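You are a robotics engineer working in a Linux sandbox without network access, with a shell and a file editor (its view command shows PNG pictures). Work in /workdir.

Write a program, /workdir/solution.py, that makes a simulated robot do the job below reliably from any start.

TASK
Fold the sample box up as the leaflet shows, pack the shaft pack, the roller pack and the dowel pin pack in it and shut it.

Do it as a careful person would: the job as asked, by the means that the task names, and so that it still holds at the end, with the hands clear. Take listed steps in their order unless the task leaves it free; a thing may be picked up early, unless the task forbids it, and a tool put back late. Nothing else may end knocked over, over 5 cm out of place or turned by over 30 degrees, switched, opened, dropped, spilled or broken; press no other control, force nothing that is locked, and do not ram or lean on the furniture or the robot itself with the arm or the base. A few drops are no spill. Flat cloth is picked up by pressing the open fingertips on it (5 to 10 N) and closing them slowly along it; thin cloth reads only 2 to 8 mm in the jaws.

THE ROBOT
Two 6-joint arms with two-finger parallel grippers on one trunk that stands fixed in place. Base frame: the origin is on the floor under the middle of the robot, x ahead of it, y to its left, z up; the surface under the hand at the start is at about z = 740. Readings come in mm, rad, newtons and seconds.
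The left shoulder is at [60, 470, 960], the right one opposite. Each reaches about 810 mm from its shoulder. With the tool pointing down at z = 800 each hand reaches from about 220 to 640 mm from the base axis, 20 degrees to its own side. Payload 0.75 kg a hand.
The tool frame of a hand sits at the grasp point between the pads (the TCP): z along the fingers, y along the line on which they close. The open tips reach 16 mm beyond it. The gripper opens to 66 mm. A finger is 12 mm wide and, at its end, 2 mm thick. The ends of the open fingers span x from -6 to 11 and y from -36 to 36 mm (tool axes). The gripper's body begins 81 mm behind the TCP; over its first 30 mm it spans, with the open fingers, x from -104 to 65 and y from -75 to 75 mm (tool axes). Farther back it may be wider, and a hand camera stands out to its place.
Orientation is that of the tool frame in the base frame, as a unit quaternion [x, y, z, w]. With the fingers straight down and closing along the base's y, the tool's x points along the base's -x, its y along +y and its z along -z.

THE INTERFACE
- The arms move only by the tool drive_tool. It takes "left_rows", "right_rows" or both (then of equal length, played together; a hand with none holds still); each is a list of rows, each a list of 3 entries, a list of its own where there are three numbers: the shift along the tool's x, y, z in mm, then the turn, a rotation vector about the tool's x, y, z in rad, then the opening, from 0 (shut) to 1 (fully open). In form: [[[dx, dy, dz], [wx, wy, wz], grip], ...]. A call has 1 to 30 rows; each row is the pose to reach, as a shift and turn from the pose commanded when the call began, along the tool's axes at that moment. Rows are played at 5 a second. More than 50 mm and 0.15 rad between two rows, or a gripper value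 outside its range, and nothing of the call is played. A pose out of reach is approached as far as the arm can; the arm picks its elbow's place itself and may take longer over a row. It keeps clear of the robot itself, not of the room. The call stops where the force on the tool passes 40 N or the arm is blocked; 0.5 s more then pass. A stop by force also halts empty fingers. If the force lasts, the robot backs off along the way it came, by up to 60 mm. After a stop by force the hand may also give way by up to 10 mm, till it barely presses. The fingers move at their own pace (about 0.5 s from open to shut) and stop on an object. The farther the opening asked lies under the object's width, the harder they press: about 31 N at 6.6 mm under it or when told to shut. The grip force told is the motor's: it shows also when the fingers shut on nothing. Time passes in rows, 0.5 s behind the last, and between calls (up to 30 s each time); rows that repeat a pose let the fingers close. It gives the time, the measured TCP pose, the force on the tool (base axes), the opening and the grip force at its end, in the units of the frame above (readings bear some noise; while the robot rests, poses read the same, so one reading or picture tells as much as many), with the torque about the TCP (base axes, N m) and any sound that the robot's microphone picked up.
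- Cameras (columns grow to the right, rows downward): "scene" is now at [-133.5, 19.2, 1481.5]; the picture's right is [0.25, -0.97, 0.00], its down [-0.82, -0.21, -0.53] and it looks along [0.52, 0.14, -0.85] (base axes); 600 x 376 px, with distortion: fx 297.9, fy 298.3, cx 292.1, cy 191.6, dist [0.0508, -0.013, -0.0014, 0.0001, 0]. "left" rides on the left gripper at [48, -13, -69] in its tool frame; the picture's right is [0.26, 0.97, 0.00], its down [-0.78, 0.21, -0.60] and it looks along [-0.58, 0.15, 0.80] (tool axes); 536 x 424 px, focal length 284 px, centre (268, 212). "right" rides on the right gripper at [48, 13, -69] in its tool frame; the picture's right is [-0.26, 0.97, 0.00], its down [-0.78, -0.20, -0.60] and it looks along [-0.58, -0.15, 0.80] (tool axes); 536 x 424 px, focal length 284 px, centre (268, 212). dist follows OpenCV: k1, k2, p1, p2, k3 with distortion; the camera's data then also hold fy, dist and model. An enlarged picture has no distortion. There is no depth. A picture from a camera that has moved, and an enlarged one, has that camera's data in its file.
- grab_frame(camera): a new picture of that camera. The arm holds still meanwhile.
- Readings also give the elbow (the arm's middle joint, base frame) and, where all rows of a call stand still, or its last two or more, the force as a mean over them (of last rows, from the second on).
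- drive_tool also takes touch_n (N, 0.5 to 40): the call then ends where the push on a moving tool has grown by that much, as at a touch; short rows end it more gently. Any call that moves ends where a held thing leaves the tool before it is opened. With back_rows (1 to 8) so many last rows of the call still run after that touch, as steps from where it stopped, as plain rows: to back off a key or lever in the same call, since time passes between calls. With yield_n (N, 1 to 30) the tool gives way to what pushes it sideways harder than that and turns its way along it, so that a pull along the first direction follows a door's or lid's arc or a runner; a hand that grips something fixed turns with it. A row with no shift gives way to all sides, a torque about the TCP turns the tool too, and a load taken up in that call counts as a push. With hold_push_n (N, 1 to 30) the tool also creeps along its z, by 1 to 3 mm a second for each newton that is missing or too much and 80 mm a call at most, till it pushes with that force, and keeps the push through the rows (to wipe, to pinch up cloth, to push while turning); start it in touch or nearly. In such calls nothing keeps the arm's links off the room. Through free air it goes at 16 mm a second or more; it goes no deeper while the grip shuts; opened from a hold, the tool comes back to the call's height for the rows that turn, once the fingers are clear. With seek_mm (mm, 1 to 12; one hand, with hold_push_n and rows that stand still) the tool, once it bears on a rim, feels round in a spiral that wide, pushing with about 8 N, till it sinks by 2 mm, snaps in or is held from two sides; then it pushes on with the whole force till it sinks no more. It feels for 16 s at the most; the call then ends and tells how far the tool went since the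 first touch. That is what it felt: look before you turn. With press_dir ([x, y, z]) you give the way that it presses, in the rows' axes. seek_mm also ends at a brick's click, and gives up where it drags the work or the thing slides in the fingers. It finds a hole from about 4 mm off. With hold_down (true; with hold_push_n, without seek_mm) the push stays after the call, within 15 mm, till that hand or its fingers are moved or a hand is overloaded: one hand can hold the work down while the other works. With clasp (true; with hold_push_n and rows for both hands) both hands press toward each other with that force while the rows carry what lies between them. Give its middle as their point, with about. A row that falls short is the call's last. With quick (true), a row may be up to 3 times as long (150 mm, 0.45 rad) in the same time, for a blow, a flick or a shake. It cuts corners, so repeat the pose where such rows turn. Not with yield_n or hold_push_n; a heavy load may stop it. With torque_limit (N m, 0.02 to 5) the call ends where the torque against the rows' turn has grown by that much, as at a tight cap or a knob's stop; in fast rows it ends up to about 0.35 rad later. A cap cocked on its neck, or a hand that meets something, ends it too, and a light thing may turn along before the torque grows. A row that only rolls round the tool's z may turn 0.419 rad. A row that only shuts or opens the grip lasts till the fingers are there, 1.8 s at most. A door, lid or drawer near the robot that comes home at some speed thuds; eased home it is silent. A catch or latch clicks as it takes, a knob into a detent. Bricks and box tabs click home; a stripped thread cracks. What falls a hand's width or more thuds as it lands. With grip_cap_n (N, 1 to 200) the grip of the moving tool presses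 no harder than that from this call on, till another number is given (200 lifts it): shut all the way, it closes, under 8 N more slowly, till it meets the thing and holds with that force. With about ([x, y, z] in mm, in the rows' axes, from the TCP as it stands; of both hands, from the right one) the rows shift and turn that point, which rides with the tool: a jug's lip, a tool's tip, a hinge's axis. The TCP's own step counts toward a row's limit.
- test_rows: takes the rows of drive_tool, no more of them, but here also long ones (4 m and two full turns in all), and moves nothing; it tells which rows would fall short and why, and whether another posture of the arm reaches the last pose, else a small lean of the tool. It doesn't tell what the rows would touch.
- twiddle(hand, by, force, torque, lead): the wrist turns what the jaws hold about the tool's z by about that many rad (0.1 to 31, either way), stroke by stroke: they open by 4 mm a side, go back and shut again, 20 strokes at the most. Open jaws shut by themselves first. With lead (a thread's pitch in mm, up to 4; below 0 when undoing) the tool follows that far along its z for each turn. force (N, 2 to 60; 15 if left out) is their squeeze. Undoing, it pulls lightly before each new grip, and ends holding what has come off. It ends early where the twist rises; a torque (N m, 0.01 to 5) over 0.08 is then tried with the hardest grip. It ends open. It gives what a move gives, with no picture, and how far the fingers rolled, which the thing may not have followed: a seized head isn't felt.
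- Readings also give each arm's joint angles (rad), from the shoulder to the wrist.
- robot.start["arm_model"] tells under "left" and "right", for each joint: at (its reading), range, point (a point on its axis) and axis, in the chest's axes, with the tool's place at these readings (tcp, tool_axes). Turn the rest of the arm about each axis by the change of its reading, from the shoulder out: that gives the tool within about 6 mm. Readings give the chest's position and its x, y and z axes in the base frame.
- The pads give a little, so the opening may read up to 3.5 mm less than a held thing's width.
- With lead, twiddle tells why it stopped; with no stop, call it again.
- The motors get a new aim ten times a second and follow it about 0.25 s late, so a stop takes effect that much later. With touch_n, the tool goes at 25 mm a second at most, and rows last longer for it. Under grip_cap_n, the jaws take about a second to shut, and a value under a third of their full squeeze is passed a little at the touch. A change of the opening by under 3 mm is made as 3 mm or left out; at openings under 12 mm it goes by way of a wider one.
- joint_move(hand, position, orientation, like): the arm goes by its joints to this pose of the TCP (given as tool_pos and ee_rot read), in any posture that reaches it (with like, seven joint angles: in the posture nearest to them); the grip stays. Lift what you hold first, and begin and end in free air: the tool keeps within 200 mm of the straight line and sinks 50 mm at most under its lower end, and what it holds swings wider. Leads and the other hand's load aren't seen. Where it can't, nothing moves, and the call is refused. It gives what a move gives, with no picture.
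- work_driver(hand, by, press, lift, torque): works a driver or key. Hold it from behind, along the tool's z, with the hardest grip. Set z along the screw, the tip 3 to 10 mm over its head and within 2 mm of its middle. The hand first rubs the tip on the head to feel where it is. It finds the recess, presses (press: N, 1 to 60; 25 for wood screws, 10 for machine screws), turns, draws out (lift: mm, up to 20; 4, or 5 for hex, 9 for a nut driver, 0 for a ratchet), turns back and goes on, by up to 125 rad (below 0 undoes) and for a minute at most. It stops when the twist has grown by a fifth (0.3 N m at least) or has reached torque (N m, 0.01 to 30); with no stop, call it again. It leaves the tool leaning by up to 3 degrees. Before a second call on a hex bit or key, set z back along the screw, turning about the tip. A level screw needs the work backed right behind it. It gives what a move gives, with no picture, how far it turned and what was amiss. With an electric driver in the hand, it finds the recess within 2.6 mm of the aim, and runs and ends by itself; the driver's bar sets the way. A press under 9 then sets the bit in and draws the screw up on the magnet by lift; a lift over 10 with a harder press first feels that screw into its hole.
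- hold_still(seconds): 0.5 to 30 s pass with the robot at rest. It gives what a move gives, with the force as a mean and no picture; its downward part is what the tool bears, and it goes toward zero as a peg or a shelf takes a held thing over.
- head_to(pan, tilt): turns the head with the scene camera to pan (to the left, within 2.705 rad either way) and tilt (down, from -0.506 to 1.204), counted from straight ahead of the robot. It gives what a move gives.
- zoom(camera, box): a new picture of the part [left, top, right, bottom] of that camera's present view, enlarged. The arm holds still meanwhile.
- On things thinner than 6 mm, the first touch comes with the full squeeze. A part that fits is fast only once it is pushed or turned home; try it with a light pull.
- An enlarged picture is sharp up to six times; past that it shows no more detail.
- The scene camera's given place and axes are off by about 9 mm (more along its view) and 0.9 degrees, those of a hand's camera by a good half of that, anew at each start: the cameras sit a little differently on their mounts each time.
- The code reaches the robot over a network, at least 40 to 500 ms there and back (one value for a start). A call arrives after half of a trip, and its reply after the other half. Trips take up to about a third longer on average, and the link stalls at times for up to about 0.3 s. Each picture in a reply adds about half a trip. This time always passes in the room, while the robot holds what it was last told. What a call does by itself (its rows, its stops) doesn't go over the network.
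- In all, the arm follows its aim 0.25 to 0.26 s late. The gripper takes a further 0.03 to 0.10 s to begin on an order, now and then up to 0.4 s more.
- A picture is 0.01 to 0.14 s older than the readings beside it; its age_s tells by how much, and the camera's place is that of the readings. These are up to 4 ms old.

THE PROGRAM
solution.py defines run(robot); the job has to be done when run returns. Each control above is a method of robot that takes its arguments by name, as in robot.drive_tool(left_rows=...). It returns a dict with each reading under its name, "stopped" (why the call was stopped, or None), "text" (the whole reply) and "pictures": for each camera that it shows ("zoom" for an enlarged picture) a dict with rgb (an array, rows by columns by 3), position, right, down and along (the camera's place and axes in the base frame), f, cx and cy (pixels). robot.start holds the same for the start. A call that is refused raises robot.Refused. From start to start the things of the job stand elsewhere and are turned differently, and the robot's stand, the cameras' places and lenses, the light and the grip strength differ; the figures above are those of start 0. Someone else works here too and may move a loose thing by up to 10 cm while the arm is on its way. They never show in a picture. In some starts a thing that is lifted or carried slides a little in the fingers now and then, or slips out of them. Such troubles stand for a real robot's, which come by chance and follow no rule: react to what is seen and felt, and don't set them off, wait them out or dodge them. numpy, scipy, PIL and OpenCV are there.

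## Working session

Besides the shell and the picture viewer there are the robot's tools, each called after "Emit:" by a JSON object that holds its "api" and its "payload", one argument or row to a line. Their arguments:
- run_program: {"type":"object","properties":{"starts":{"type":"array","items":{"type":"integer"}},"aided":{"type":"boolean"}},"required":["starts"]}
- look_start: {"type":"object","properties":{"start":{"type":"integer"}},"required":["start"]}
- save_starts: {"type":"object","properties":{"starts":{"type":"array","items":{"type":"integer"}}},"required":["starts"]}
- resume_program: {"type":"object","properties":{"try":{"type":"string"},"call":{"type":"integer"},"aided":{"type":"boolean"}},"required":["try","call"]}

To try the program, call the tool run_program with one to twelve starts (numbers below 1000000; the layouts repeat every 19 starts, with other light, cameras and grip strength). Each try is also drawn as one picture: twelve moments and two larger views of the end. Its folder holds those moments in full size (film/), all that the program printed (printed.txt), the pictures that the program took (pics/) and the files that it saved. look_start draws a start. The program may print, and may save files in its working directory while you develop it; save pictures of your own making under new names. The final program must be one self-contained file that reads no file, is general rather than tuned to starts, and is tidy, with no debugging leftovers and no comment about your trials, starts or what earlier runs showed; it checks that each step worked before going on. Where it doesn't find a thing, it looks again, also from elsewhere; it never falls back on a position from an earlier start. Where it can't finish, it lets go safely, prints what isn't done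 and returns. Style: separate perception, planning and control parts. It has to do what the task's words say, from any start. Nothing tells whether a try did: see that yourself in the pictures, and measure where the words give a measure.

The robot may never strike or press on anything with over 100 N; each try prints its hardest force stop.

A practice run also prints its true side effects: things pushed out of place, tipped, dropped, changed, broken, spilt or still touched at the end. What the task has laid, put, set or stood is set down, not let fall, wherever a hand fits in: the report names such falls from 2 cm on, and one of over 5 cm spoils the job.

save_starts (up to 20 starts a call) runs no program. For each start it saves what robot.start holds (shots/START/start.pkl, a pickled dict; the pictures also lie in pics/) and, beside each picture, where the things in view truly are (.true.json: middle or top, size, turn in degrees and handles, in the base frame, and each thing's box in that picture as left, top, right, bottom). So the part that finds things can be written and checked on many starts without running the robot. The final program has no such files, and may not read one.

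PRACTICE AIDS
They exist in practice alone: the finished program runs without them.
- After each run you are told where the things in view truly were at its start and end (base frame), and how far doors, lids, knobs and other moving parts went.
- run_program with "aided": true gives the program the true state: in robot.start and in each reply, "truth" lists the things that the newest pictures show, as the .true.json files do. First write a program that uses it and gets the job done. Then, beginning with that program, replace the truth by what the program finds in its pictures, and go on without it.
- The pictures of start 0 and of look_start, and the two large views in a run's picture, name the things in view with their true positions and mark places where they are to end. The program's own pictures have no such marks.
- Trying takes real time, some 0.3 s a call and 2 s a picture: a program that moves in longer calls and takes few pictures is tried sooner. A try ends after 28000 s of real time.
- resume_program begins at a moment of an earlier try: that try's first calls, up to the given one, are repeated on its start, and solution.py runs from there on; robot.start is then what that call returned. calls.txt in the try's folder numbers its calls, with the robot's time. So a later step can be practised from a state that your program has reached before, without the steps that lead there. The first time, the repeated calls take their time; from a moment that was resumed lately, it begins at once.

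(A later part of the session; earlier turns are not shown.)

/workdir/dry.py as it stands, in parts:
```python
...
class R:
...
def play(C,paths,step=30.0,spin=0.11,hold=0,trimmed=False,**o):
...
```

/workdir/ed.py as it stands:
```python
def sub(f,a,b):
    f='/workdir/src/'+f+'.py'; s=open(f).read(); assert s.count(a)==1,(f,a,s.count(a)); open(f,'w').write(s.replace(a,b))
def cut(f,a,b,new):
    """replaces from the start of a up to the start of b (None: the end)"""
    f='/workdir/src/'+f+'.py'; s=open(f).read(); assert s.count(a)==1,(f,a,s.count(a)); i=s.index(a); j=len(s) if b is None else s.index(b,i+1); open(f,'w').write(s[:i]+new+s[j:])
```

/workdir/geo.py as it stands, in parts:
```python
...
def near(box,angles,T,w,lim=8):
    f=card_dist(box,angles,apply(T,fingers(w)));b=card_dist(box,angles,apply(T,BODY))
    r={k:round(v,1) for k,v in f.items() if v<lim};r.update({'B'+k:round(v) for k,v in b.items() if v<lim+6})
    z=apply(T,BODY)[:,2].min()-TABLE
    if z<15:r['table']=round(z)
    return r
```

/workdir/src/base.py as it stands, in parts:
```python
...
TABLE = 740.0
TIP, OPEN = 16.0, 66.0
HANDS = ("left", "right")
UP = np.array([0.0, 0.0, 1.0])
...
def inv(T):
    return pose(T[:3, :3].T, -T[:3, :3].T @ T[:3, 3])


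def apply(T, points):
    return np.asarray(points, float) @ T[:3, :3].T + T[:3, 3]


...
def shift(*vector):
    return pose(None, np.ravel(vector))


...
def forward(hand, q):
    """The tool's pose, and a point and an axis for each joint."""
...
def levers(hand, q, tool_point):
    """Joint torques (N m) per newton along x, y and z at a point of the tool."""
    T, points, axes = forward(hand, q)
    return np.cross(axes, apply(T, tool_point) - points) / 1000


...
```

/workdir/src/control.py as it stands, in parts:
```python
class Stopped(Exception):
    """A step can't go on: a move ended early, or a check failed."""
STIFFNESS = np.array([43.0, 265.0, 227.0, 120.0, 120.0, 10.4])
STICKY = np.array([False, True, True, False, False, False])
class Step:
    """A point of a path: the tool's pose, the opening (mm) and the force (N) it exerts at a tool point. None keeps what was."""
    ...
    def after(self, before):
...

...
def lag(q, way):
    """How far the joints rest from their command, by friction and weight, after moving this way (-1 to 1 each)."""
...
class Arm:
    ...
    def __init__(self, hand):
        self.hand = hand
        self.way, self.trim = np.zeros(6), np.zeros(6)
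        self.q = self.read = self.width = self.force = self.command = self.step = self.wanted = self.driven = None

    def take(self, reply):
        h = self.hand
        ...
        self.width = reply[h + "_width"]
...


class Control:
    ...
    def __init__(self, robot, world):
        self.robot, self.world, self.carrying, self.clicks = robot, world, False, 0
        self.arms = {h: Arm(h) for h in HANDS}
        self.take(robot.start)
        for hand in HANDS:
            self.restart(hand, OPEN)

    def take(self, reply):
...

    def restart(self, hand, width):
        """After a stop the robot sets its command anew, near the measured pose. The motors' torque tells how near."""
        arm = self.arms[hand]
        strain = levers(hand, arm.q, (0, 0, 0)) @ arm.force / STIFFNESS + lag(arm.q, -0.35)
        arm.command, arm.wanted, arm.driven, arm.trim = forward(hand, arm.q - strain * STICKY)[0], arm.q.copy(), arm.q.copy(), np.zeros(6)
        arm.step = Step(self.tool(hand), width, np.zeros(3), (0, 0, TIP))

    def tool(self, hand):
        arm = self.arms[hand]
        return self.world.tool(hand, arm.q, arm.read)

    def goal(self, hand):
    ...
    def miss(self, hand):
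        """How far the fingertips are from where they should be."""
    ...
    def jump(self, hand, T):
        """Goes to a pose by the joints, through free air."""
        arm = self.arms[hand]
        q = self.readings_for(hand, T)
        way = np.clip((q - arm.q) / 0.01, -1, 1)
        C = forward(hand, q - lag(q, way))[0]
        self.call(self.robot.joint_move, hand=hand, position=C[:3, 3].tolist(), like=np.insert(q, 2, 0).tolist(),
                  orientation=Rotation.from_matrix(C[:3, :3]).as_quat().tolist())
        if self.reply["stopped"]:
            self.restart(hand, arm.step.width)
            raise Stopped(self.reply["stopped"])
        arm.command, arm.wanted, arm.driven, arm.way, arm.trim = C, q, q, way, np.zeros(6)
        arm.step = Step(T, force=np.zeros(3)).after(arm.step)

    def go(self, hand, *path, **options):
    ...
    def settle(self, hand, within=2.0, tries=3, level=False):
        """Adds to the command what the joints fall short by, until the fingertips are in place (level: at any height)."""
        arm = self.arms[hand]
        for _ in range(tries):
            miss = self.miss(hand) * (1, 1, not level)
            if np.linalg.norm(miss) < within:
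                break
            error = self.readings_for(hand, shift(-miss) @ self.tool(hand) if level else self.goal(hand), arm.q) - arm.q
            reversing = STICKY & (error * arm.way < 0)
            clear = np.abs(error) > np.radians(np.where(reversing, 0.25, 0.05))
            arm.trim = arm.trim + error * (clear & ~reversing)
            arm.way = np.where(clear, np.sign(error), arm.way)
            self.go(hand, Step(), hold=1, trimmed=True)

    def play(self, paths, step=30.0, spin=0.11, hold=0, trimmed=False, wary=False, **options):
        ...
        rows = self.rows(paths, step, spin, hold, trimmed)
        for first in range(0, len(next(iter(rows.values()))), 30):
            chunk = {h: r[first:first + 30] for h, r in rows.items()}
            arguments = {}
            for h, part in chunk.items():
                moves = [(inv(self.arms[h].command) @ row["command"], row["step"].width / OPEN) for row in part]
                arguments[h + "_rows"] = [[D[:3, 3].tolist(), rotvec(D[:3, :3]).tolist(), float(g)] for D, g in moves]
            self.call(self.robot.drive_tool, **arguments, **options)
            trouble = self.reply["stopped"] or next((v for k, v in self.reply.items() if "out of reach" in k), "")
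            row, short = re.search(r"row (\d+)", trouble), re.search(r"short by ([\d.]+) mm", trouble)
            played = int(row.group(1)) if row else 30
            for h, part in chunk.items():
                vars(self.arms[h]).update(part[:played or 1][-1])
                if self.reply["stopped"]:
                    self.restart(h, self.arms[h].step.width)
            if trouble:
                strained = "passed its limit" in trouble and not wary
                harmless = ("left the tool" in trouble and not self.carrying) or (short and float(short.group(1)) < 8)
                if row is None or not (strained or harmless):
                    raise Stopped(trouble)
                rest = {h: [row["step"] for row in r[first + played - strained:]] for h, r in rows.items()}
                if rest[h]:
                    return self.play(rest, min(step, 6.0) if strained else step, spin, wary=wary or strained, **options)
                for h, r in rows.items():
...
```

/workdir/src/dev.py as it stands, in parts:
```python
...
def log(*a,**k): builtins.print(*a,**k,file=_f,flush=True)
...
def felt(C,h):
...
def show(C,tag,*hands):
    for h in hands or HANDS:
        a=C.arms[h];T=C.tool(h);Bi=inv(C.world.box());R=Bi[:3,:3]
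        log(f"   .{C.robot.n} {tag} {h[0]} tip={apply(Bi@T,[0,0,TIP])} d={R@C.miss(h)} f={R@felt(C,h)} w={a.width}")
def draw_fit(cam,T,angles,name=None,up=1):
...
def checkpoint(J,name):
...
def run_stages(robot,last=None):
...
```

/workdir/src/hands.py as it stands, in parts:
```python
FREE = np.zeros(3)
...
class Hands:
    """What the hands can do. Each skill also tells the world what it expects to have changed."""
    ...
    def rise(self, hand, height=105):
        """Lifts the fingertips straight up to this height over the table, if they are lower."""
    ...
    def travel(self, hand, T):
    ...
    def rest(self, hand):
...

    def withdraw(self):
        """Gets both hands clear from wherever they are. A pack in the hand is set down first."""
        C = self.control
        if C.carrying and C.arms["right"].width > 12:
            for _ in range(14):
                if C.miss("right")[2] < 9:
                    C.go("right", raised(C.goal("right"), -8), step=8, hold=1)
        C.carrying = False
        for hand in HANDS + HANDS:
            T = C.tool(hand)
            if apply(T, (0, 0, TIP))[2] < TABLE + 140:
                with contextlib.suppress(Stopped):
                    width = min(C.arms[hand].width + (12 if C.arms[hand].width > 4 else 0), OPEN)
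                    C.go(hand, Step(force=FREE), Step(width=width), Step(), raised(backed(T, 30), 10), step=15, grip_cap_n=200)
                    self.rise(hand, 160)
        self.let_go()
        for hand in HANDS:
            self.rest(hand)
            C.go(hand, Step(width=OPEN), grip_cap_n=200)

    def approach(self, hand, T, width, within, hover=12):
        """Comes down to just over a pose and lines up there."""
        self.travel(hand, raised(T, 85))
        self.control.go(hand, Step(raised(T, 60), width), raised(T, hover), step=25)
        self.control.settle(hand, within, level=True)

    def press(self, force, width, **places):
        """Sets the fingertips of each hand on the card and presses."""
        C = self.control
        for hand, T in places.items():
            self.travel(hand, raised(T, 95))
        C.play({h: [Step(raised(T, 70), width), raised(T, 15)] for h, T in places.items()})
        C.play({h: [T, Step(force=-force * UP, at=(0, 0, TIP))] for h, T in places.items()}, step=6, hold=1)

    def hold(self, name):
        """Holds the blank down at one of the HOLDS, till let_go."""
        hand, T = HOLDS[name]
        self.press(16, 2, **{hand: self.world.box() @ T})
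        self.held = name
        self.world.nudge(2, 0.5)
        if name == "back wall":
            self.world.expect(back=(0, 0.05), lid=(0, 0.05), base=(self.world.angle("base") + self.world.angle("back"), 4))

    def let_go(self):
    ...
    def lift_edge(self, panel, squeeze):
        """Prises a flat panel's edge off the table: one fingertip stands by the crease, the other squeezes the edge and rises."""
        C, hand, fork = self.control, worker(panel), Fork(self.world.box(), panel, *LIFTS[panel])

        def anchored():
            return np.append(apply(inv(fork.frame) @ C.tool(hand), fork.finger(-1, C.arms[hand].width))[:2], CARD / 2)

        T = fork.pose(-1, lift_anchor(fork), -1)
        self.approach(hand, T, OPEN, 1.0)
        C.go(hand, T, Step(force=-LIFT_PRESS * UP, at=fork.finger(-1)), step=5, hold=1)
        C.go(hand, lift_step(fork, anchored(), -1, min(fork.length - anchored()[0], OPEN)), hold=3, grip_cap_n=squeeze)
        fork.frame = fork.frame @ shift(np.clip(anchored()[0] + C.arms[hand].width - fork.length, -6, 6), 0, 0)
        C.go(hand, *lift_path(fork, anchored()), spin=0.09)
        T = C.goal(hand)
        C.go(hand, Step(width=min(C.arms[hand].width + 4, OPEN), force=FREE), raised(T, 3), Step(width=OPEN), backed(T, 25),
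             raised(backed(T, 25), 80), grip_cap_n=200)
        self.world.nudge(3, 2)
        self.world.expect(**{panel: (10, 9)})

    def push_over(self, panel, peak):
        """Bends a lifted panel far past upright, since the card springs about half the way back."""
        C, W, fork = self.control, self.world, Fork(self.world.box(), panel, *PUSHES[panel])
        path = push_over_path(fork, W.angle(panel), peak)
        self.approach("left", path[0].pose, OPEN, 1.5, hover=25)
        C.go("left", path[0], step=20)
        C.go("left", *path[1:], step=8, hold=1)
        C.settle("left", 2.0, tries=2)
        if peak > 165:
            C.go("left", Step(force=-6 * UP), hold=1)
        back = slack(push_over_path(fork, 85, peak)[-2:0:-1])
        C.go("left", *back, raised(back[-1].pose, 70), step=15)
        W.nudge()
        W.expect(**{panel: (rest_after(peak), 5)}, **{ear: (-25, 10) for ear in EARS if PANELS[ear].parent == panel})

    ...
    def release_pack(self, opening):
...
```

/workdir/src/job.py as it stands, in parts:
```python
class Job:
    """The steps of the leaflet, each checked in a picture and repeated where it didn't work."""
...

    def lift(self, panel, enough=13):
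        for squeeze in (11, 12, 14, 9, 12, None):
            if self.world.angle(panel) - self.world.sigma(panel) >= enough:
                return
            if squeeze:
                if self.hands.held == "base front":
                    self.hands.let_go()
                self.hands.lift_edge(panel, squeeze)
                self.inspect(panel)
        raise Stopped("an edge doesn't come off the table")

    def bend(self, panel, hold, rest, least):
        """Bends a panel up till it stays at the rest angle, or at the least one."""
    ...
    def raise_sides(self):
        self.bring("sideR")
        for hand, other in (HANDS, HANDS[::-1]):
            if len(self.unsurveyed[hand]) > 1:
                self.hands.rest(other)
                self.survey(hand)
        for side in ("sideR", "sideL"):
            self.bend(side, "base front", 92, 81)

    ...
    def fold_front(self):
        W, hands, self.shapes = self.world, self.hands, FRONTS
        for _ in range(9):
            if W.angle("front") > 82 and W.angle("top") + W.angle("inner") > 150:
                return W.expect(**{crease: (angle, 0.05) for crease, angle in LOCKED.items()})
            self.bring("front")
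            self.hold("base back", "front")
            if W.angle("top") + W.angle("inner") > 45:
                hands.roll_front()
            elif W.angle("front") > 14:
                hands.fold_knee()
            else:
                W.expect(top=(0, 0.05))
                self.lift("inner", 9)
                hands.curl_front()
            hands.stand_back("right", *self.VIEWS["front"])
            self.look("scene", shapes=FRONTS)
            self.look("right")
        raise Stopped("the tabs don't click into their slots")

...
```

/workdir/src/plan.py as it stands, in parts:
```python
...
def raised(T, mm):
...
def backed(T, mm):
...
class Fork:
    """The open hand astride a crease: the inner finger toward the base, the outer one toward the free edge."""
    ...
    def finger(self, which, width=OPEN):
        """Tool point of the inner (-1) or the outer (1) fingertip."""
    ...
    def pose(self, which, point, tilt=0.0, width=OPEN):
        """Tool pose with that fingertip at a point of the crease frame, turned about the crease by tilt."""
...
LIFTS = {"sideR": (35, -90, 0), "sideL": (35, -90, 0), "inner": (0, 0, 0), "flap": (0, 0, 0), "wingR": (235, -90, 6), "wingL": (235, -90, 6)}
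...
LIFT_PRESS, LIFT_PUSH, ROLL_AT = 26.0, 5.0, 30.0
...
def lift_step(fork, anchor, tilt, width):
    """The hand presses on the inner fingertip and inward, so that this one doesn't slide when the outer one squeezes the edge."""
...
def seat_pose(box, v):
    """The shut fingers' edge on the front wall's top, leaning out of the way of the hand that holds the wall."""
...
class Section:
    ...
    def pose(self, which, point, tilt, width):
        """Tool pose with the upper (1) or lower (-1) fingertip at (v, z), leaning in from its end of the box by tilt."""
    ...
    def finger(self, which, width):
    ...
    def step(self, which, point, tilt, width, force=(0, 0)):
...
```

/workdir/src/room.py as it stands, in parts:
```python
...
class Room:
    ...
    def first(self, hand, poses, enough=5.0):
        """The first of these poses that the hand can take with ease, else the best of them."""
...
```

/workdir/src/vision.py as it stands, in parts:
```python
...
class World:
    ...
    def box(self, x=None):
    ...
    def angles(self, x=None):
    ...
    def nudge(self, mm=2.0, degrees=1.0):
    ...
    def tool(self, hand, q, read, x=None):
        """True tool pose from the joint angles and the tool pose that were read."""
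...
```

```bash
cd /workdir && python3 - <<'E'
from ed import *
sub('control','''        self.take(robot.start)
        for hand in HANDS:
            self.restart(hand, OPEN)
''','''        self.take(robot.start)
        self.restart()
''')
sub('control','''        self.way, self.trim = np.zeros(6), np.zeros(6)
        self.q = self.read = self.width = self.force = self.command = self.step = self.wanted = self.driven = None''','''        self.way, self.trim, self.step = np.zeros(6), np.zeros(6), Step(width=OPEN)
        self.q = self.read = self.width = self.force = self.command = self.wanted = self.driven = None''')
cut('control','''    def restart(self, hand, width):''','''    def tool(self, hand):''','''    def restart(self):
        """After a stop the robot sets both arms' commands anew, near the measured poses. The motors' torque tells how near."""
        for hand, arm in self.arms.items():
            strain = levers(hand, arm.q, (0, 0, 0)) @ arm.force / STIFFNESS + lag(arm.q, -0.35)
            arm.command, arm.wanted, arm.driven, arm.trim = forward(hand, arm.q - strain * STICKY)[0], arm.q.copy(), arm.q.copy(), np.zeros(6)
            arm.step = Step(self.tool(hand), arm.step.width, -max(arm.force[2] - 8, 0) * UP, (0, 0, TIP))

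    def after_stop(self, moved):
        """A stop also relaxes a hand that stood still; if it was holding the card down, it presses again."""
        holding = {h: [arm.step] for h, arm in self.arms.items() if h not in moved and arm.step.force[2] < -10}
        self.restart()
        if holding:
            self.play(holding, step=6, hold=1, wary=True)

    def touch(self, hand):
        """Corrects what is believed of an arm whose fingertips stand on the flat card."""
        arm, offsets = self.arms[hand], {h: inv(self.tool(h)) @ self.goal(h) for h in HANDS}
        self.world.touch(hand, arm.q, arm.read, arm.width)
        for h, offset in offsets.items():
            self.arms[h].step = Step(self.tool(h) @ offset).after(self.arms[h].step)

''')
sub('control','''        if self.reply["stopped"]:
            self.restart(hand, arm.step.width)
            raise Stopped(self.reply["stopped"])
''','''        trouble = self.reply["stopped"]
        if trouble:
            self.restart()
            raise Stopped(trouble)
''')
sub('control','''        """Adds to the command what the joints fall short by, until the fingertips are in place (level: at any height)."""''',
'''        """Adds to the command what the joints fall short by, until the fingertips are in place (level: at any height) or push hard."""''')
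sub('control','''            if np.linalg.norm(miss) < within:
                break
''','''            spare = 34 - np.linalg.norm(arm.force)
            if np.linalg.norm(miss) < within or spare < 3:
                break
''')
sub('control','''            arm.trim = arm.trim + error * (clear & ~reversing)''','''            arm.trim = arm.trim + error * (clear & ~reversing) * min(0.4 * spare / np.linalg.norm(miss), 1)''')
sub('control','''                vars(self.arms[h]).update(part[:played or 1][-1])
                if self.reply["stopped"]:
                    self.restart(h, self.arms[h].step.width)
''','''                vars(self.arms[h]).update(part[:played or 1][-1])
            if self.reply["stopped"]:
                self.after_stop(paths)
''')
sub('hands','''        C.play({h: [T, Step(force=-force * UP, at=(0, 0, TIP))] for h, T in places.items()}, step=6, hold=1)
''','''        C.play({h: [T, Step(force=-force * UP, at=(0, 0, TIP))] for h, T in places.items()}, step=6, hold=1)
''')
sub('hands','''        self.held = name
        self.world.nudge(2, 0.5)''','''        self.control.touch(hand)
        self.held = name
        self.world.nudge(2, 0.5)''')
sub('hands','''        C.go(hand, T, Step(force=-LIFT_PRESS * UP, at=fork.finger(-1)), step=5, hold=1)
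        C.go(hand, lift_step(fork, anchored(), -1, min(fork.length - anchored()[0], OPEN)), hold=3, grip_cap_n=squeeze)
''','''        C.go(hand, T, Step(force=-15 * UP, at=fork.finger(-1)), step=5, hold=1)
        C.touch(hand)
        fork = Fork(self.world.box(), panel, *LIFTS[panel])
        C.go(hand, Step(fork.pose(-1, anchored(), -1), force=-LIFT_PRESS * UP),
             lift_step(fork, anchored(), -1, min(fork.length - anchored()[0], OPEN)), hold=3, grip_cap_n=squeeze)
''')
sub('hands','''        if peak > 165:
            C.go''','''        if peak > 165 and C.miss("left")[2] < 4:
            C.go''')
sub('job','for squeeze in (11, 12, 14, 9, 12, None):','for squeeze in (12, 13, 14, 11, 13, 15, None):')
sub('job','self.lift("inner", 9)','self.lift("inner", 4)')
sub('job','def lift(self, panel, enough=13):','def lift(self, panel, enough=11):')
sub('job','self.bend(side, "base front", 92, 81)','self.bend(side, "base front", 98, 83)')
sub('dev','''f={R@felt(C,h)} w={a.width}")''','''f={R@felt(C,h)} w={a.width} F={np.linalg.norm(a.force):.0f} g={C.reply.get(h+'_grasp_force')}")''')
E
grep -n "def seat_front" -A 28 src/hands.py | head -5; tail -20 dry.py; cat dr
```

```text
220:    def seat_front(self, clicks):
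221-        """While the right hand pinches the front wall, the left one presses its top. Tells whether the count of clicks was reached."""
222-        C, box = self.control, self.world.box()
223-        C.go("right", Step(width=7.5), hold=2)
224-        self.let_go()
    old(H,*a);CUR[0]=None
@wrap(Room,'stand')
def g(old,R,stages):
    t=time.time();T,st=old(R,stages);print('  stand',pz(T),st,round(R.ease(T,st)),f'{time.time()-t:.0f}s');return T,st
@wrap(Room,'drag_grips')
def g(old,R,a,b):
    r=old(R,a,b)
    if V or len(r)==1: print('  drag',pz(a),pz(b),list(r))
    return r
@wrap(Hands,'roll_front')
def g(old,H):
    old(H)
    if H.world.angle('front')<80: H.world.place(shift(-25,30,0)@H.world.box(),1,1)
J=Job(R());print('start',S)
for n,f in J.steps().items():
    f()
    if V: print('==',n,round(CLK[0]))
    if f.__name__==os.environ.get('LAST'): break
    if f.__name__=='look_round' and any(J.unsurveyed.values()): print('  unsurveyed',{h:len(v) for h,v in J.unsurveyed.items()})
print('  sim s',round(CLK[0]))
#!/bin/bash
cd /workdir; echo "$@" | tr ' ' '\n' | OMP_NUM_THREADS=1 xargs -P2 -I{} sh -c 'python3 dry.py {} > /tmp/dry_{}.txt 2>&1'; for s in "$@"; do cat /tmp/dry_$s.txt; done
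```

```bash
cd /workdir && cat > exp_seat.py <<'E'
def seat_front(self, clicks):
    C, box = self.control, self.world.box()
    spy=C.robot
    def peek(tag):
        spy.grab_frame(camera='scene'); a=spy.angles(); b=spy.fresh.get('sample box',{})
        log('  peek',tag,[a.get(k) for k in ('front','top','inner','sideL','sideR','earFL','earFR')],b.get('centre'),C.clicks)
    peek('rolled')
    C.go("right", Step(width=7.5), hold=2)
    self.let_go()
    wall = apply(inv(box) @ C.tool("right"), (0, 0, TIP))[1]
    away = shift(box[:3, :3] @ (0, 88, 14)) @ seat_pose(box, wall)
    self.travel("left", raised(away, 50))
    C.go("left", Step(raised(away, 30), 0), away)
    peek('7.5')
    T = seat_pose(box, wall -1.8)
    C.go("left", raised(T, 10))
    C.settle("left", 1.0, level=True)
    checkpoint(JOB,'hover')
    press_exp(self,T,peek)
    raise RuntimeError('done')
def press_exp(self,T,peek):
    C, box = self.control, self.world.box()
    C.go("right", Step(width=0), hold=3, grip_cap_n=6); peek('cap6')
    C.go("left", T, Step(force=-6 * UP), step=4, hold=1); peek('land')
    for force in (12,17,22,27,30):
        C.go("left",Step(C.tool("left"),force=force*(0.2*box[:3,1]-UP)),hold=2); peek(force)
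        if C.clicks: return
    C.go("right", Step(width=0), hold=3, grip_cap_n=4); peek('cap4')
    C.go("right", Step(width=0), hold=3, grip_cap_n=2); peek('cap2')
def run(robot):
    global JOB
    Hands.seat_front=seat_front
    old=Job.fold_front
    def fold_front(J):
        global JOB
        JOB=J; old(J)
    Job.fold_front=fold_front
    run_stages(robot,'fold_front')
E
./mk exp_seat.py 57 fold_ears 20
```

```text
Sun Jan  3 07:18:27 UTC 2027
resume runs/057_start20 call 329
```

Emit:
{"api": "resume_program", "payload": {
  "try": "057_start20",
  "call": 329,
  "aided": true
}}

```text
start 20: the program ran to its end; ended at 682 s after 117 calls; force stops 1, the hardest at 40 N; side effects: samples left front ear is still touched; picture: runs/058_start20/film.png
truly, at the start (base frame, mm): sample box middle [453.0, 269.0, 741.0], turned 35.0 degrees; shaft pack middle [418.0, 27.0, 752.0], turned -8.0 degrees; sample box inside top [452.0, 271.0, 743.0], turned 35.0 degrees; roller pack middle [251.0, -64.0, 754.0], turned -20.0 degrees; dowel pin pack middle [434.0, -85.0, 750.0], turned -27.0 degrees; sample box back wall middle [391.0, 358.0, 741.0], turned to 0.0 degrees (shut 90.0, open 0.0); sample box right back ear middle [492.0, 428.0, 741.0], turned to 0.0 degrees (shut 90.0, open 0.0); sample box right side middle [554.0, 340.0, 741.0], turned to 0.0 degrees (shut 90.0, open 0.0); sample box lid middle [332.0, 442.0, 741.0], turned to -0.0 degrees (shut 90.0, open 0.0); sample box right lid wing middle [422.0, 510.0, 741.0], turned to 0.0 degrees (shut 90.0, open 0.0); sample box left front ear middle [414.0, 111.0, 742.0], turned to -0.0 degrees (shut 90.0, open 0.0); sample box left back ear middle [291.0, 287.0, 741.0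], turned to 0.0 degrees (shut 90.0, open 0.0); sample box front wall middle [516.0, 181.0, 742.0], turned to -0.0 degrees (shut 90.0, open 0.0); sample box right front ear middle [616.0, 252.0, 742.0], turned to 0.0 degrees (shut 90.0, open 0.0); sample box left side middle [352.0, 199.0, 741.0], turned to -0.0 degrees (shut 90.0, open 0.0); sample box left lid wing middle [238.0, 380.0, 741.0], turned to 0.0 degrees (shut 90.0, open 0.0)
truly, at the end (base frame, mm): sample box middle [283.0, -510.0, 802.0], turned -11.0 degrees; shaft pack middle [544.0, -274.0, 752.0], turned -1.0 degrees; sample box inside top [284.0, -508.0, 803.0], turned -11.0 degrees; sample box inner wall middle [279.0, -605.0, 867.0], turned to 93.0 degrees (shut 90.0, open 0.0); sample box wall top middle [272.0, -627.0, 853.0], turned to 11.6 degrees (shut 90.0, open 0.0); sample box front wall middle [271.0, -608.0, 830.0], turned to 44.7 degrees (shut 90.0, open 0.0); sample box left front ear middle [161.0, -592.0, 857.0], turned to -16.6 degrees (shut 90.0, open 0.0); sample box left side middle [187.0, -489.0, 848.0], turned to 69.5 degrees (shut 90.0, open 0.0); sample box left back ear middle [229.0, -414.0, 844.0], turned to 85.2 degrees (shut 90.0, open 0.0); sample box right front ear middle [377.0, -633.0, 814.0], turned to -18.8 degrees (shut 90.0, open 0.0); sample box right side middle [386.0, -527.0, 807.0], turned to 79.6 degrees (shut 90.0, open 0.0); sample box back wall middle [302.0, -404.0, 792.0], turned to 2.0 degrees (shut 90.0, open 0.0); sample box right back ear middle [416.0, -428.0, 791.0], turned to -28.1 degrees (shut 90.0, open 0.0); sample box lid middle [320.0, -303.0, 787.0], turned to 1.7 degrees (shut 90.0, open 0.0); sample box left lid wing middle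 [213.0, -279.0, 810.0], turned to 0.2 degrees (shut 90.0, open 0.0); sample box right lid wing middle [429.0, -320.0, 764.0], turned to 0.3 degrees (shut 90.0, open 0.0)
truly, parts that move: sample box back wall turns from 90 (shut) to 0 (open) degrees: 0 at the start, -0.2 to 4.2 on the way, 2 at the end; sample box right back ear turns from 90 (shut) to 0 (open) degrees: 0 at the start, -71.4 to 0 on the way, -28.1 at the end; sample box right side turns from 90 (shut) to 0 (open) degrees: 0 at the start, 0 to 160.2 on the way, 79.6 at the end; sample box lid turns from 90 (shut) to 0 (open) degrees: -0 at the start, -0.1 to 3.7 on the way, 1.7 at the end; sample box right lid wing turns from 90 (shut) to 0 (open) degrees: 0 at the start, 0 to 0.3 on the way, 0.3 at the end; sample box left front ear turns from 90 (shut) to 0 (open) degrees: -0 at the start, -40.4 to -0 on the way, -16.6 at the end; sample box left back ear turns from 90 (shut) to 0 (open) degrees: 0 at the start, -40.5 to 161.3 on the way, 85.2 at the end; sample box front wall turns from 90 (shut) to 0 (open) degrees: -0 at the start, -0.1 to 81.3 on the way, 44.7 at the end
```

```bash
cd /workdir && W=150 ./lg 58 20 . 40; X=zzz W=120 ./mv_ 58 20 "> withdraw" "scene" 14
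```

```text
> lift_edge inner 12 #329 t=494
 #340 t=513 lift right NOFIT [411.5 0.5 -0.5] err=[64.5 6.5 -3.5] inner=10~9/8
 #342 t=513 find_box scene s=0.86 n=227 z=1 [344.4 -8.5 2.9] err=[-2.6 -2.5 -0.1] top=1~5 inner=8~5
 #343 t=513 lift right s=0.76 n=94 z=2 [344.3 -8.8 2.9] err=[-2.7 -2.8 -0.1] top=2~5 inner=6~5/8
> lift_edge inner 13 #343 t=513
 #351 t=531 lift right s=0.64 n=85 z=17 [340.6 -10.6 2.4] err=[-6.4 -4.6 -0.6] top=3~5/-0 inner=12~4/16
> curl_front #351 t=531
 #365 t=550 fold_front scene s=0.85 n=226 z=11 [344.7 -8.5 3. ] err=[-2.3 -2.5 0. ] front=17/19 top=5~5/1 inner=14~5/18
 #366 t=550 fold_front right s=0.70 n=83 z=25 [343.9 -8.6 2.9] err=[-3.1 -2.6 -0.1] front=17 top=5~5/1 inner=14~5/18
 stand [405.3 -1.3 0.3] ['front'] 15
> drag [ 405.3 -1.3 740. -179.7 0. ] #369 t=556
 #380 t=572 bring scene s=0.85 n=276 z=6 [403.9 3.8 1.1] err=[-3.1 -3.2 0.1] front=17 top=5~5/1 inner=14~4/18
 #381 t=572 bring right s=0.69 n=109 z=13 [403.5 3.4 1. ] err=[-3.5 -3.6 0. ] front=17 top=5~5/1 inner=14~4/18
> hold base back #381 t=572
 #386 t=578 hold right s=0.78 n=89 z=3 [404.1 2.3 0.8] err=[-4.9 -3.7 -0.2] front=17 top=5~5/1 inner=14~4/18
> fold_knee #386 t=578
 RESHAPED {'front': (10, 20), 'top': (6, 32), 'inner': (80, 85)}
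 #395 t=595 fold_front scene s=0.82 n=209 z=6 [405. 3.2 1.2] err=[-4. -2.8 0.2] front=6~2/8 top=26~4/9 inner=85~7
 #396 t=595 fold_front right s=0.90 n=87 z=3 [404.7 3.1 1.1] err=[-4.3 -2.9 0.1] front=6/8 top=26~4/9 inner=85~7
> roll_front #396 t=595
> seat_front 2 #404 t=611
 peek rolled [81.3, 25.6, 154.4, 73.7, 81.1, -23.9, -40.5] [409.0, 7.0, 742.0] 0
 EXTRA 409 ['stopped in row 1 (right hand): the held thing left the tool; the commanded pose is now the measured one']
 EXTRA 410 ['stopped (right hand): the held thing left the tool; the commanded pose is now the measured one']
Trying again, since stopped (right hand): the held thing left the tool; the commanded pose is now the measured one.
> withdraw #410 t=620
 RESHAPED {'front': (52, 90), 'top': (30, 79), 'inner': (82, 101)}
 #421 t=635 find_box scene NOFIT [592. 72. -18.9] err=[309. 582. -7.9] front=90~8/45 top=79~12/12 inner=101~12/93 back=0 lid=0
 RESHAPED {'front': (52, 90), 'top': (30, 79), 'inner': (82, 101)}
 #422 t=635 find_box scene NOFIT [404.7 3.1 1.1] err=[121.7 513.1 12.1] front=90~8/45 top=79~12/12 inner=101~12/93 back=0 lid=0
 #425 t=638 find_box scene NOFIT [752. 68. -58.9] err=[469. 578. -47.9] front=52~8/45 top=30~12/12 inner=82~12/93 back=0 lid=0
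 RESHAPED {'front': (52, 90), 'top': (30, 79), 'inner': (82, 101)}
 #426 t=638 find_box scene NOFIT [404.7 3.1 1.1] err=[121.7 513.1 12.1] front=90~8/45 top=79~12/12 inner=101~12/93 back=0 lid=0
 #429 t=648 find_box scene NOFIT [752. 72. -56.4] err=[469. 582. -45.4] front=52~8/45 top=30~12/12 inner=82~12/93 back=0 lid=0
 RESHAPED {'front': (52, 90), 'top': (30, 79), 'inner': (82, 101)}
 #430 t=648 find_box scene NOFIT [404.7 3.1 1.1] err=[121.7 513.1 12.1] front=90~8/45 top=79~12/12 inner=101~12/93 back=0 lid=0
Trying again, since the box isn't in sight.
> withdraw #430 t=648
 RESHAPED {'front': (52, 90), 'top': (30, 79), 'inner': (82, 101)}
 #437 t=660 find_box scene NOFIT [592. 72. -18.9] err=[309. 582. -7.9] front=90~8/45 top=79~12/12 inner=101~12/93 back=0 lid=0
> withdraw #410 t=620
 .411 1657 l tip=[-27.9 169.7 140.] d=[0.5 0.5 -3.6] f=[-0.1 -0.4 1.3] w=65.9 F=6 g=0.0
 .412 1658 l tip=[-28.1 170.7 157.4] d=[0.2 1.4 -2.6] f=[0.1 -0.6 1.] w=65.9 F=7 g=0.0
 .413 1657 r tip=[36.9 -83. 55.7] d=[-1.1 -1.3 -6.9] f=[-0.5 -0.3 3.5] w=18.9 F=6 g=1.8
 .414 1658 r tip=[39.3 -82.5 152.6] d=[1.3 -0.8 -7.3] f=[-0.8 -0.5 2.7] w=18.6 F=6 g=1.4
 .416 1662 l tip=[-134.7 559. 243.7] d=[-1. -0.6 -0.3] f=[0.6 0.3 -0.7] w=65.9 F=8 g=0.1
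 .418 1662 r tip=[-157.1 -560.8 243.6] d=[-1.4 -0.6 -0.4] f=[-0.5 1.1 1.] w=65.6 F=5 g=0.1
 RESHAPED {'front': (52, 90), 'top': (30, 79), 'inner': (82, 101)}
 #421 t=635 820 scene NOFIT [592. 72. -18.9] err=[309. 582. -7.9] front=90~8/45 top=79~12/12 inner=101~12/93 back=0 lid=
> withdraw #430 t=648
 .432 1662 l tip=[-134.8 558.9 243.7] d=[-1.1 -0.8 -0.3] f=[0.7 0.4 -1.3] w=65.9 F=4 g=0.0
 .434 1662 r tip=[-157. -559.4 243.3] d=[-1.2 0.7 -0.6] f=[-0. -0.4 0.2] w=65.6 F=5 g=0.0
 RESHAPED {'front': (52, 90), 'top': (30, 79), 'inner': (82, 101)}
 #437 t=660 820 scene NOFIT [592. 72. -18.9] err=[309. 582. -7.9] front=90~8/45 top=79~12/12 inner=101~12/93 back=0 lid=
```

```bash
cd /workdir && python3 - <<'E'
from ed import *
cut('hands','''    def withdraw(self):''','''    def approach(''','''    def withdraw(self):
        """Gets both hands clear from wherever they are. A pack in the hand is set down first."""
        C = self.control
        if C.carrying and C.arms["right"].width > 12:
            for _ in range(14):
                if C.miss("right")[2] < 9:
                    C.go("right", Step(raised(C.goal("right"), -8), force=FREE), step=8, hold=1)
            self.release_pack(C.arms["right"].width + 12)
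        C.carrying = False
        for hand in HANDS + HANDS:
            T, shut = C.tool(hand), C.arms[hand].width < 5
            if apply(T, (0, 0, TIP))[2] < TABLE + 140:
                with contextlib.suppress(Stopped):
                    C.go(hand, Step(T, force=FREE), Step(width=None if shut else OPEN), Step(), Step(), raised(backed(T, 30), 10), step=15, grip_cap_n=200)
                    self.rise(hand, 160)
        self.let_go()
        for hand in HANDS:
            self.rest(hand)
            C.go(hand, Step(width=OPEN), grip_cap_n=200)

''')
E
LAST=fold_front ./dr 1 2 2>&1 | tail -30; ./mk exp_seat.py
```

```text
start 1
  unsurveyed {'left': 0, 'right': 2}
  move rol [251, -64, -20] -> [283, -277, 0] ([-8, 0, 0], 66, 0, np.True_)
  move dow [434, -85, -27] -> [400, -284, 0] ([0, 0, 0], 66, 15, np.True_)
  move sha [418, 27, -8] -> [538, -274, 0] ([24, 0, 0], 66, 60, np.True_)
  stand [410, 160, -1] ['sideR', 'sideL', 'back ears'] 16 2s
  drag [453, 269, 35] [419, 183, 7] ['left']
  stand [407, -1, 1] ['front ears', 'front'] 14 1s
  sim s 615
start 2
  unsurveyed {'left': 0, 'right': 1}
  move sha [363, -95, -4] -> [358, -274, 0] ([0, 0, 0], 66, 0, np.True_)
  move rol [493, -212, 82] -> [499, -277, 0] ([0, 0, 0], 66, 0, np.True_)
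  move dow [573, -51, -159] -> [544, -359, 0] ([-24, 0, 0], 66, 75, np.True_)
  stand [405, 5, 0] ['sideL', 'back ears', 'front ears', 'front'] 10 3s
  sim s 551
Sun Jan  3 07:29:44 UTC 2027
```

Emit:
{"api": "run_program", "payload": {
  "starts": [20,21,23,29],
  "aided": true
}}

```text
start 20: the program ran to its end; ended at 543 s after 368 calls; force stops 1, the hardest at 40 N; side effects: samples front is still touched; samples roll is still touched; samples inner is still touched; picture: runs/059_start20/film.png
truly, at the start (base frame, mm): sample box middle [453.0, 269.0, 741.0], turned 35.0 degrees; shaft pack middle [418.0, 27.0, 752.0], turned -8.0 degrees; sample box inside top [452.0, 271.0, 743.0], turned 35.0 degrees; roller pack middle [251.0, -64.0, 754.0], turned -20.0 degrees; dowel pin pack middle [434.0, -85.0, 750.0], turned -27.0 degrees; sample box back wall middle [391.0, 358.0, 741.0], turned to 0.0 degrees (shut 90.0, open 0.0); sample box right back ear middle [492.0, 428.0, 741.0], turned to 0.0 degrees (shut 90.0, open 0.0); sample box right side middle [554.0, 340.0, 741.0], turned to 0.0 degrees (shut 90.0, open 0.0); sample box lid middle [332.0, 442.0, 741.0], turned to -0.0 degrees (shut 90.0, open 0.0); sample box right lid wing middle [422.0, 510.0, 741.0], turned to 0.0 degrees (shut 90.0, open 0.0); sample box left front ear middle [414.0, 111.0, 742.0], turned to -0.0 degrees (shut 90.0, open 0.0); sample box left back ear middle [291.0, 287.0, 741.0], turned to 0.0 degrees (shut 90.0, open 0.0); sample box front wall middle [516.0, 181.0, 742.0], turned to -0.0 degrees (shut 90.0, open 0.0); sample box right front ear middle [616.0, 252.0, 742.0], turned to 0.0 degrees (shut 90.0, open 0.0); sample box left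 side middle [352.0, 199.0, 741.0], turned to -0.0 degrees (shut 90.0, open 0.0); sample box left lid wing middle [238.0, 380.0, 741.0], turned to 0.0 degrees (shut 90.0, open 0.0)
truly, at the end (base frame, mm): sample box middle [416.0, 11.0, 741.0], turned 2.0 degrees; shaft pack middle [546.0, -274.0, 752.0], turned -1.0 degrees; sample box inside top [416.0, 13.0, 743.0], turned 2.0 degrees; roller pack middle [284.0, -275.0, 754.0], turned 0.0 degrees; dowel pin pack middle [404.0, -284.0, 750.0], turned 1.0 degrees; sample box right front ear middle [486.0, -65.0, 769.0], turned to 90.0 degrees (shut 90.0, open 0.0); sample box inner wall middle [418.0, -64.0, 770.0], turned to 100.9 degrees (shut 90.0, open 0.0); sample box wall top middle [418.0, -67.0, 795.0], turned to 79.4 degrees (shut 90.0, open 0.0); sample box front wall middle [419.0, -70.0, 768.0], turned to 90.5 degrees (shut 90.0, open 0.0); sample box left front ear middle [351.0, -69.0, 769.0], turned to 90.0 degrees (shut 90.0, open 0.0); sample box left side middle [319.0, 8.0, 768.0], turned to 88.8 degrees (shut 90.0, open 0.0); sample box right side middle [513.0, 15.0, 768.0], turned to 88.8 degrees (shut 90.0, open 0.0); sample box left back ear middle [345.0, 89.0, 769.0], turned to 86.4 degrees (shut 90.0, open 0.0); sample box right back ear middle [481.0, 93.0, 769.0], turned to 87.5 degrees (shut 90.0, open 0.0); sample box back wall middle [412.0, 119.0, 742.0], turned to 0.0 degrees (shut 90.0, open 0.0); sample box lid middle [408.0, 222.0, 742.0], turned to -0.0 degrees (shut 90.0, open 0.0)
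truly, parts that move: sample box back wall turns from 90 (shut) to 0 (open) degrees: 0 at the start, -0.1 to 0.1 on the way, 0 at the end; sample box right back ear turns from 90 (shut) to 0 (open) degrees: 0 at the start, -41.1 to 158.7 on the way, 87.5 at the end; sample box right side turns from 90 (shut) to 0 (open) degrees: 0 at the start, 0 to 150.7 on the way, 88.8 at the end; sample box lid turns from 90 (shut) to 0 (open) degrees: -0 at the start, -0.1 to 0.1 on the way, -0 at the end; sample box right lid wing turns from 90 (shut) to 0 (open) degrees: 0 at the start, 0 to 0 on the way, 0 at the end; sample box left front ear turns from 90 (shut) to 0 (open) degrees: -0 at the start, -76.5 to 160.1 on the way, 90 at the end; sample box left back ear turns from 90 (shut) to 0 (open) degrees: 0 at the start, -72.6 to 160.2 on the way, 86.4 at the end; sample box front wall turns from 90 (shut) to 0 (open) degrees: -0 at the start, -0.1 to 90.6 on the way, 90.5 at the end

start 21: the program ran to its end; ended at 557 s after 333 calls; force stops 4, the hardest at 44 N; side effects: samples front is still touched; samples roll is still touched; samples inner is still touched; picture: runs/059_start21/film.png
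truly, at the start (base frame, mm): sample box middle [326.0, 174.0, 741.0], turned 10.0 degrees; shaft pack middle [363.0, -95.0, 752.0], turned -4.0 degrees; sample box inside top [326.0, 176.0, 743.0], turned 10.0 degrees; roller pack middle [493.0, -212.0, 754.0], turned 82.0 degrees; dowel pin pack middle [573.0, -51.0, 750.0], turned -159.0 degrees; sample box back wall middle [308.0, 281.0, 741.0], turned to -0.0 degrees (shut 90.0, open 0.0); sample box right side middle [448.0, 194.0, 741.0], turned to 0.0 degrees (shut 90.0, open 0.0); sample box inner wall middle [354.0, 9.0, 741.0], turned to -0.0 degrees (shut 90.0, open 0.0); sample box right back ear middle [430.0, 300.0, 741.0], turned to 0.0 degrees (shut 90.0, open 0.0); sample box wall top middle [349.0, 38.0, 741.0], turned to -0.0 degrees (shut 90.0, open 0.0); sample box front wall middle [344.0, 67.0, 741.0], turned to -0.0 degrees (shut 90.0, open 0.0); sample box left side middle [205.0, 154.0, 741.0], turned to 0.0 degrees (shut 90.0, open 0.0); sample box lid middle [291.0, 382.0, 741.0], turned to 0.0 degrees (shut 90.0, open 0.0); sample box right front ear middle [465.0, 88.0, 741.0], turned to -0.0 degrees (shut 90.0, open 0.0); sample box left front ear middle [223.0, 47.0, 741.0], turned to -0.0 degrees (shut 90.0, open 0.0); sample box right lid wing middle [402.0, 404.0, 741.0], turned to 0.0 degrees (shut 90.0, open 0.0)
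truly, at the end (base frame, mm): sample box middle [412.0, 10.0, 741.0], turned -2.0 degrees; shaft pack middle [352.0, -276.0, 752.0], turned 0.0 degrees; sample box inside top [412.0, 12.0, 743.0], turned -2.0 degrees; roller pack middle [492.0, -279.0, 754.0], turned 0.0 degrees; dowel pin pack middle [536.0, -355.0, 750.0], turned -90.0 degrees; sample box inner wall middle [409.0, -65.0, 769.0], turned to 100.3 degrees (shut 90.0, open 0.0); sample box front wall middle [409.0, -71.0, 768.0], turned to 90.5 degrees (shut 90.0, open 0.0); sample box right front ear middle [476.0, -70.0, 769.0], turned to 90.0 degrees (shut 90.0, open 0.0); sample box wall top middle [409.0, -67.0, 795.0], turned to 80.1 degrees (shut 90.0, open 0.0); sample box left front ear middle [341.0, -66.0, 769.0], turned to 90.0 degrees (shut 90.0, open 0.0); sample box left side middle [315.0, 14.0, 768.0], turned to 88.8 degrees (shut 90.0, open 0.0); sample box right side middle [509.0, 7.0, 768.0], turned to 88.8 degrees (shut 90.0, open 0.0); sample box left back ear middle [347.0, 92.0, 769.0], turned to 87.4 degrees (shut 90.0, open 0.0); sample box right back ear middle [482.0, 87.0, 769.0], turned to 87.1 degrees (shut 90.0, open 0.0); sample box back wall middle [416.0, 118.0, 742.0], turned to 0.0 degrees (shut 90.0, open 0.0); sample box lid middle [419.0, 221.0, 742.0], turned to -0.0 degrees (shut 90.0, open 0.0)
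truly, parts that move: sample box back wall turns from 90 (shut) to 0 (open) degrees: -0 at the start, -1.4 to 0.1 on the way, 0 at the end; sample box right side turns from 90 (shut) to 0 (open) degrees: 0 at the start, 0 to 151.7 on the way, 88.8 at the end; sample box inner wall turns from 90 (shut) to 0 (open) degrees: -0 at the start, -0 to 154.6 on the way, 100.3 at the end; sample box right back ear turns from 90 (shut) to 0 (open) degrees: 0 at the start, -45 to 162.1 on the way, 87.1 at the end; sample box wall top turns from 90 (shut) to 0 (open) degrees: -0 at the start, -0.1 to 80.1 on the way, 80.1 at the end; sample box front wall turns from 90 (shut) to 0 (open) degrees: -0 at the start, -0.1 to 90.5 on the way, 90.5 at the end; sample box left side turns from 90 (shut) to 0 (open) degrees: 0 at the start, 0 to 160.9 on the way, 88.8 at the end; sample box lid turns from 90 (shut) to 0 (open) degrees: 0 at the start, -0.3 to 0.1 on the way, -0 at the end

start 23: the program ran to its end; ended at 610 s after 369 calls; force stops 2, the hardest at 41 N; side effects: samples front is still touched; samples inner is still touched; picture: runs/059_start23/film.png
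truly, at the start (base frame, mm): sample box middle [418.0, 340.0, 741.0], turned 24.0 degrees; shaft pack middle [355.0, -15.0, 752.0], turned 52.0 degrees; sample box inside top [418.0, 342.0, 743.0], turned 24.0 degrees; roller pack middle [518.0, 66.0, 754.0], turned 57.0 degrees; dowel pin pack middle [575.0, -43.0, 750.0], turned 76.0 degrees; sample box back wall middle [374.0, 439.0, 741.0], turned to -0.0 degrees (shut 90.0, open 0.0); sample box right back ear middle [487.0, 489.0, 741.0], turned to 0.0 degrees (shut 90.0, open 0.0); new wheel middle [530.0, -800.0, 756.0], turned -78.0 degrees; sample box right side middle [531.0, 390.0, 741.0], turned to 0.0 degrees (shut 90.0, open 0.0); sample box lid middle [333.0, 534.0, 741.0], turned to 0.0 degrees (shut 90.0, open 0.0); sample box left back ear middle [262.0, 389.0, 741.0], turned to 0.0 degrees (shut 90.0, open 0.0); sample box left side middle [306.0, 291.0, 741.0], turned to 0.0 degrees (shut 90.0, open 0.0); sample box right lid wing middle [434.0, 582.0, 741.0], turned to 0.0 degrees (shut 90.0, open 0.0); sample box front wall middle [462.0, 241.0, 741.0], turned to -0.0 degrees (shut 90.0, open 0.0); sample box left lid wing middle [229.0, 491.0, 741.0], turned to 0.0 degrees (shut 90.0, open 0.0); sample box right front ear middle [574.0, 292.0, 741.0], turned to -0.0 degrees (shut 90.0, open 0.0)
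truly, at the end (base frame, mm): sample box middle [417.0, 13.0, 742.0], turned -2.0 degrees; shaft pack middle [521.0, -260.0, 752.0], turned 0.0 degrees; sample box inside top [417.0, 15.0, 743.0], turned -2.0 degrees; roller pack middle [293.0, -260.0, 754.0], turned 167.0 degrees; dowel pin pack middle [381.0, -269.0, 750.0], turned 0.0 degrees; sample box right front ear middle [482.0, -67.0, 769.0], turned to 89.6 degrees (shut 90.0, open 0.0); sample box inner wall middle [414.0, -62.0, 770.0], turned to 99.9 degrees (shut 90.0, open 0.0); sample box front wall middle [414.0, -69.0, 768.0], turned to 89.6 degrees (shut 90.0, open 0.0); sample box wall top middle [414.0, -65.0, 795.0], turned to 80.5 degrees (shut 90.0, open 0.0); sample box left front ear middle [346.0, -63.0, 769.0], turned to 89.6 degrees (shut 90.0, open 0.0); sample box left side middle [320.0, 16.0, 768.0], turned to 88.8 degrees (shut 90.0, open 0.0); sample box right side middle [514.0, 10.0, 768.0], turned to 88.8 degrees (shut 90.0, open 0.0); sample box left back ear middle [352.0, 95.0, 769.0], turned to 86.8 degrees (shut 90.0, open 0.0); sample box right back ear middle [487.0, 92.0, 769.0], turned to 83.4 degrees (shut 90.0, open 0.0); sample box back wall middle [420.0, 121.0, 742.0], turned to -0.0 degrees (shut 90.0, open 0.0); sample box lid middle [424.0, 224.0, 742.0], turned to 0.0 degrees (shut 90.0, open 0.0)
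truly, parts that move: sample box back wall turns from 90 (shut) to 0 (open) degrees: -0 at the start, -0.1 to 0.1 on the way, -0 at the end; sample box right back ear turns from 90 (shut) to 0 (open) degrees: 0 at the start, -53.4 to 159.4 on the way, 83.4 at the end; sample box right side turns from 90 (shut) to 0 (open) degrees: 0 at the start, 0 to 154.3 on the way, 88.8 at the end; sample box lid turns from 90 (shut) to 0 (open) degrees: 0 at the start, -0.1 to 0.1 on the way, 0 at the end; sample box left back ear turns from 90 (shut) to 0 (open) degrees: 0 at the start, -72.9 to 160.7 on the way, 86.8 at the end; sample box left side turns from 90 (shut) to 0 (open) degrees: 0 at the start, 0 to 160.8 on the way, 88.8 at the end; sample box right lid wing turns from 90 (shut) to 0 (open) degrees: 0 at the start, 0 to 0.1 on the way, 0.1 at the end; sample box front wall turns from 90 (shut) to 0 (open) degrees: -0 at the start, -0.1 to 90.6 on the way, 89.6 at the end

start 29: the program ran to its end; ended at 524 s after 354 calls; force stops 1, the hardest at 46 N; side effects: samples front is still touched; samples roll is still touched; samples inner is still touched; picture: runs/059_start29/film.png
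truly, at the start (base frame, mm): sample box middle [347.0, 102.0, 741.0], turned -10.0 degrees; shaft pack middle [576.0, -216.0, 752.0], turned 97.0 degrees; sample box inside top [348.0, 104.0, 743.0], turned -10.0 degrees; roller pack middle [481.0, -209.0, 754.0], turned 160.0 degrees; dowel pin pack middle [258.0, -245.0, 750.0], turned -124.0 degrees; sample box front wall middle [328.0, -4.0, 741.0], turned to -0.0 degrees (shut 90.0, open 0.0); sample box left side middle [226.0, 124.0, 741.0], turned to 0.0 degrees (shut 90.0, open 0.0); sample box wall top middle [323.0, -34.0, 741.0], turned to -0.0 degrees (shut 90.0, open 0.0); sample box back wall middle [366.0, 209.0, 741.0], turned to -0.0 degrees (shut 90.0, open 0.0); sample box right side middle [469.0, 81.0, 741.0], turned to 0.0 degrees (shut 90.0, open 0.0); sample box left front ear middle [207.0, 18.0, 741.0], turned to -0.0 degrees (shut 90.0, open 0.0); sample box inner wall middle [318.0, -63.0, 741.0], turned to -0.0 degrees (shut 90.0, open 0.0); sample box right front ear middle [450.0, -25.0, 741.0], turned to -0.0 degrees (shut 90.0, open 0.0); sample box left back ear middle [245.0, 229.0, 741.0], turned to 0.0 degrees (shut 90.0, open 0.0); sample box right back ear middle [487.0, 187.0, 741.0], turned to 0.0 degrees (shut 90.0, open 0.0); sample box lid middle [384.0, 310.0, 741.0], turned to 0.0 degrees (shut 90.0, open 0.0)
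truly, at the end (base frame, mm): sample box middle [414.0, 11.0, 742.0], turned 3.0 degrees; shaft pack middle [543.0, -346.0, 752.0], turned 0.0 degrees; sample box inside top [414.0, 12.0, 743.0], turned 3.0 degrees; roller pack middle [478.0, -274.0, 754.0], turned -179.0 degrees; dowel pin pack middle [284.0, -283.0, 750.0], turned -180.0 degrees; sample box inner wall middle [418.0, -64.0, 770.0], turned to 100.9 degrees (shut 90.0, open 0.0); sample box right front ear middle [486.0, -64.0, 769.0], turned to 90.0 degrees (shut 90.0, open 0.0); sample box front wall middle [418.0, -71.0, 768.0], turned to 90.5 degrees (shut 90.0, open 0.0); sample box wall top middle [418.0, -67.0, 795.0], turned to 79.5 degrees (shut 90.0, open 0.0); sample box left front ear middle [350.0, -71.0, 769.0], turned to 90.0 degrees (shut 90.0, open 0.0); sample box left side middle [317.0, 5.0, 768.0], turned to 88.8 degrees (shut 90.0, open 0.0); sample box right side middle [511.0, 16.0, 768.0], turned to 88.8 degrees (shut 90.0, open 0.0); sample box left back ear middle [342.0, 87.0, 769.0], turned to 86.3 degrees (shut 90.0, open 0.0); sample box right back ear middle [477.0, 94.0, 769.0], turned to 87.1 degrees (shut 90.0, open 0.0); sample box back wall middle [408.0, 119.0, 742.0], turned to -0.0 degrees (shut 90.0, open 0.0); sample box lid middle [402.0, 222.0, 742.0], turned to -0.0 degrees (shut 90.0, open 0.0)
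truly, parts that move: sample box front wall turns from 90 (shut) to 0 (open) degrees: -0 at the start, -0.1 to 90.6 on the way, 90.5 at the end; sample box left side turns from 90 (shut) to 0 (open) degrees: 0 at the start, 0 to 161.1 on the way, 88.8 at the end; sample box wall top turns from 90 (shut) to 0 (open) degrees: -0 at the start, -0.2 to 79.5 on the way, 79.5 at the end; sample box back wall turns from 90 (shut) to 0 (open) degrees: -0 at the start, -0.2 to 0.1 on the way, -0 at the end; sample box right side turns from 90 (shut) to 0 (open) degrees: 0 at the start, 0 to 159.1 on the way, 88.8 at the end; sample box left front ear turns from 90 (shut) to 0 (open) degrees: -0 at the start, -78.5 to 159.3 on the way, 90 at the end; sample box inner wall turns from 90 (shut) to 0 (open) degrees: -0 at the start, -0 to 154.8 on the way, 100.9 at the end; sample box right front ear turns from 90 (shut) to 0 (open) degrees: -0 at the start, -70.6 to 158.1 on the way, 90 at the end
```

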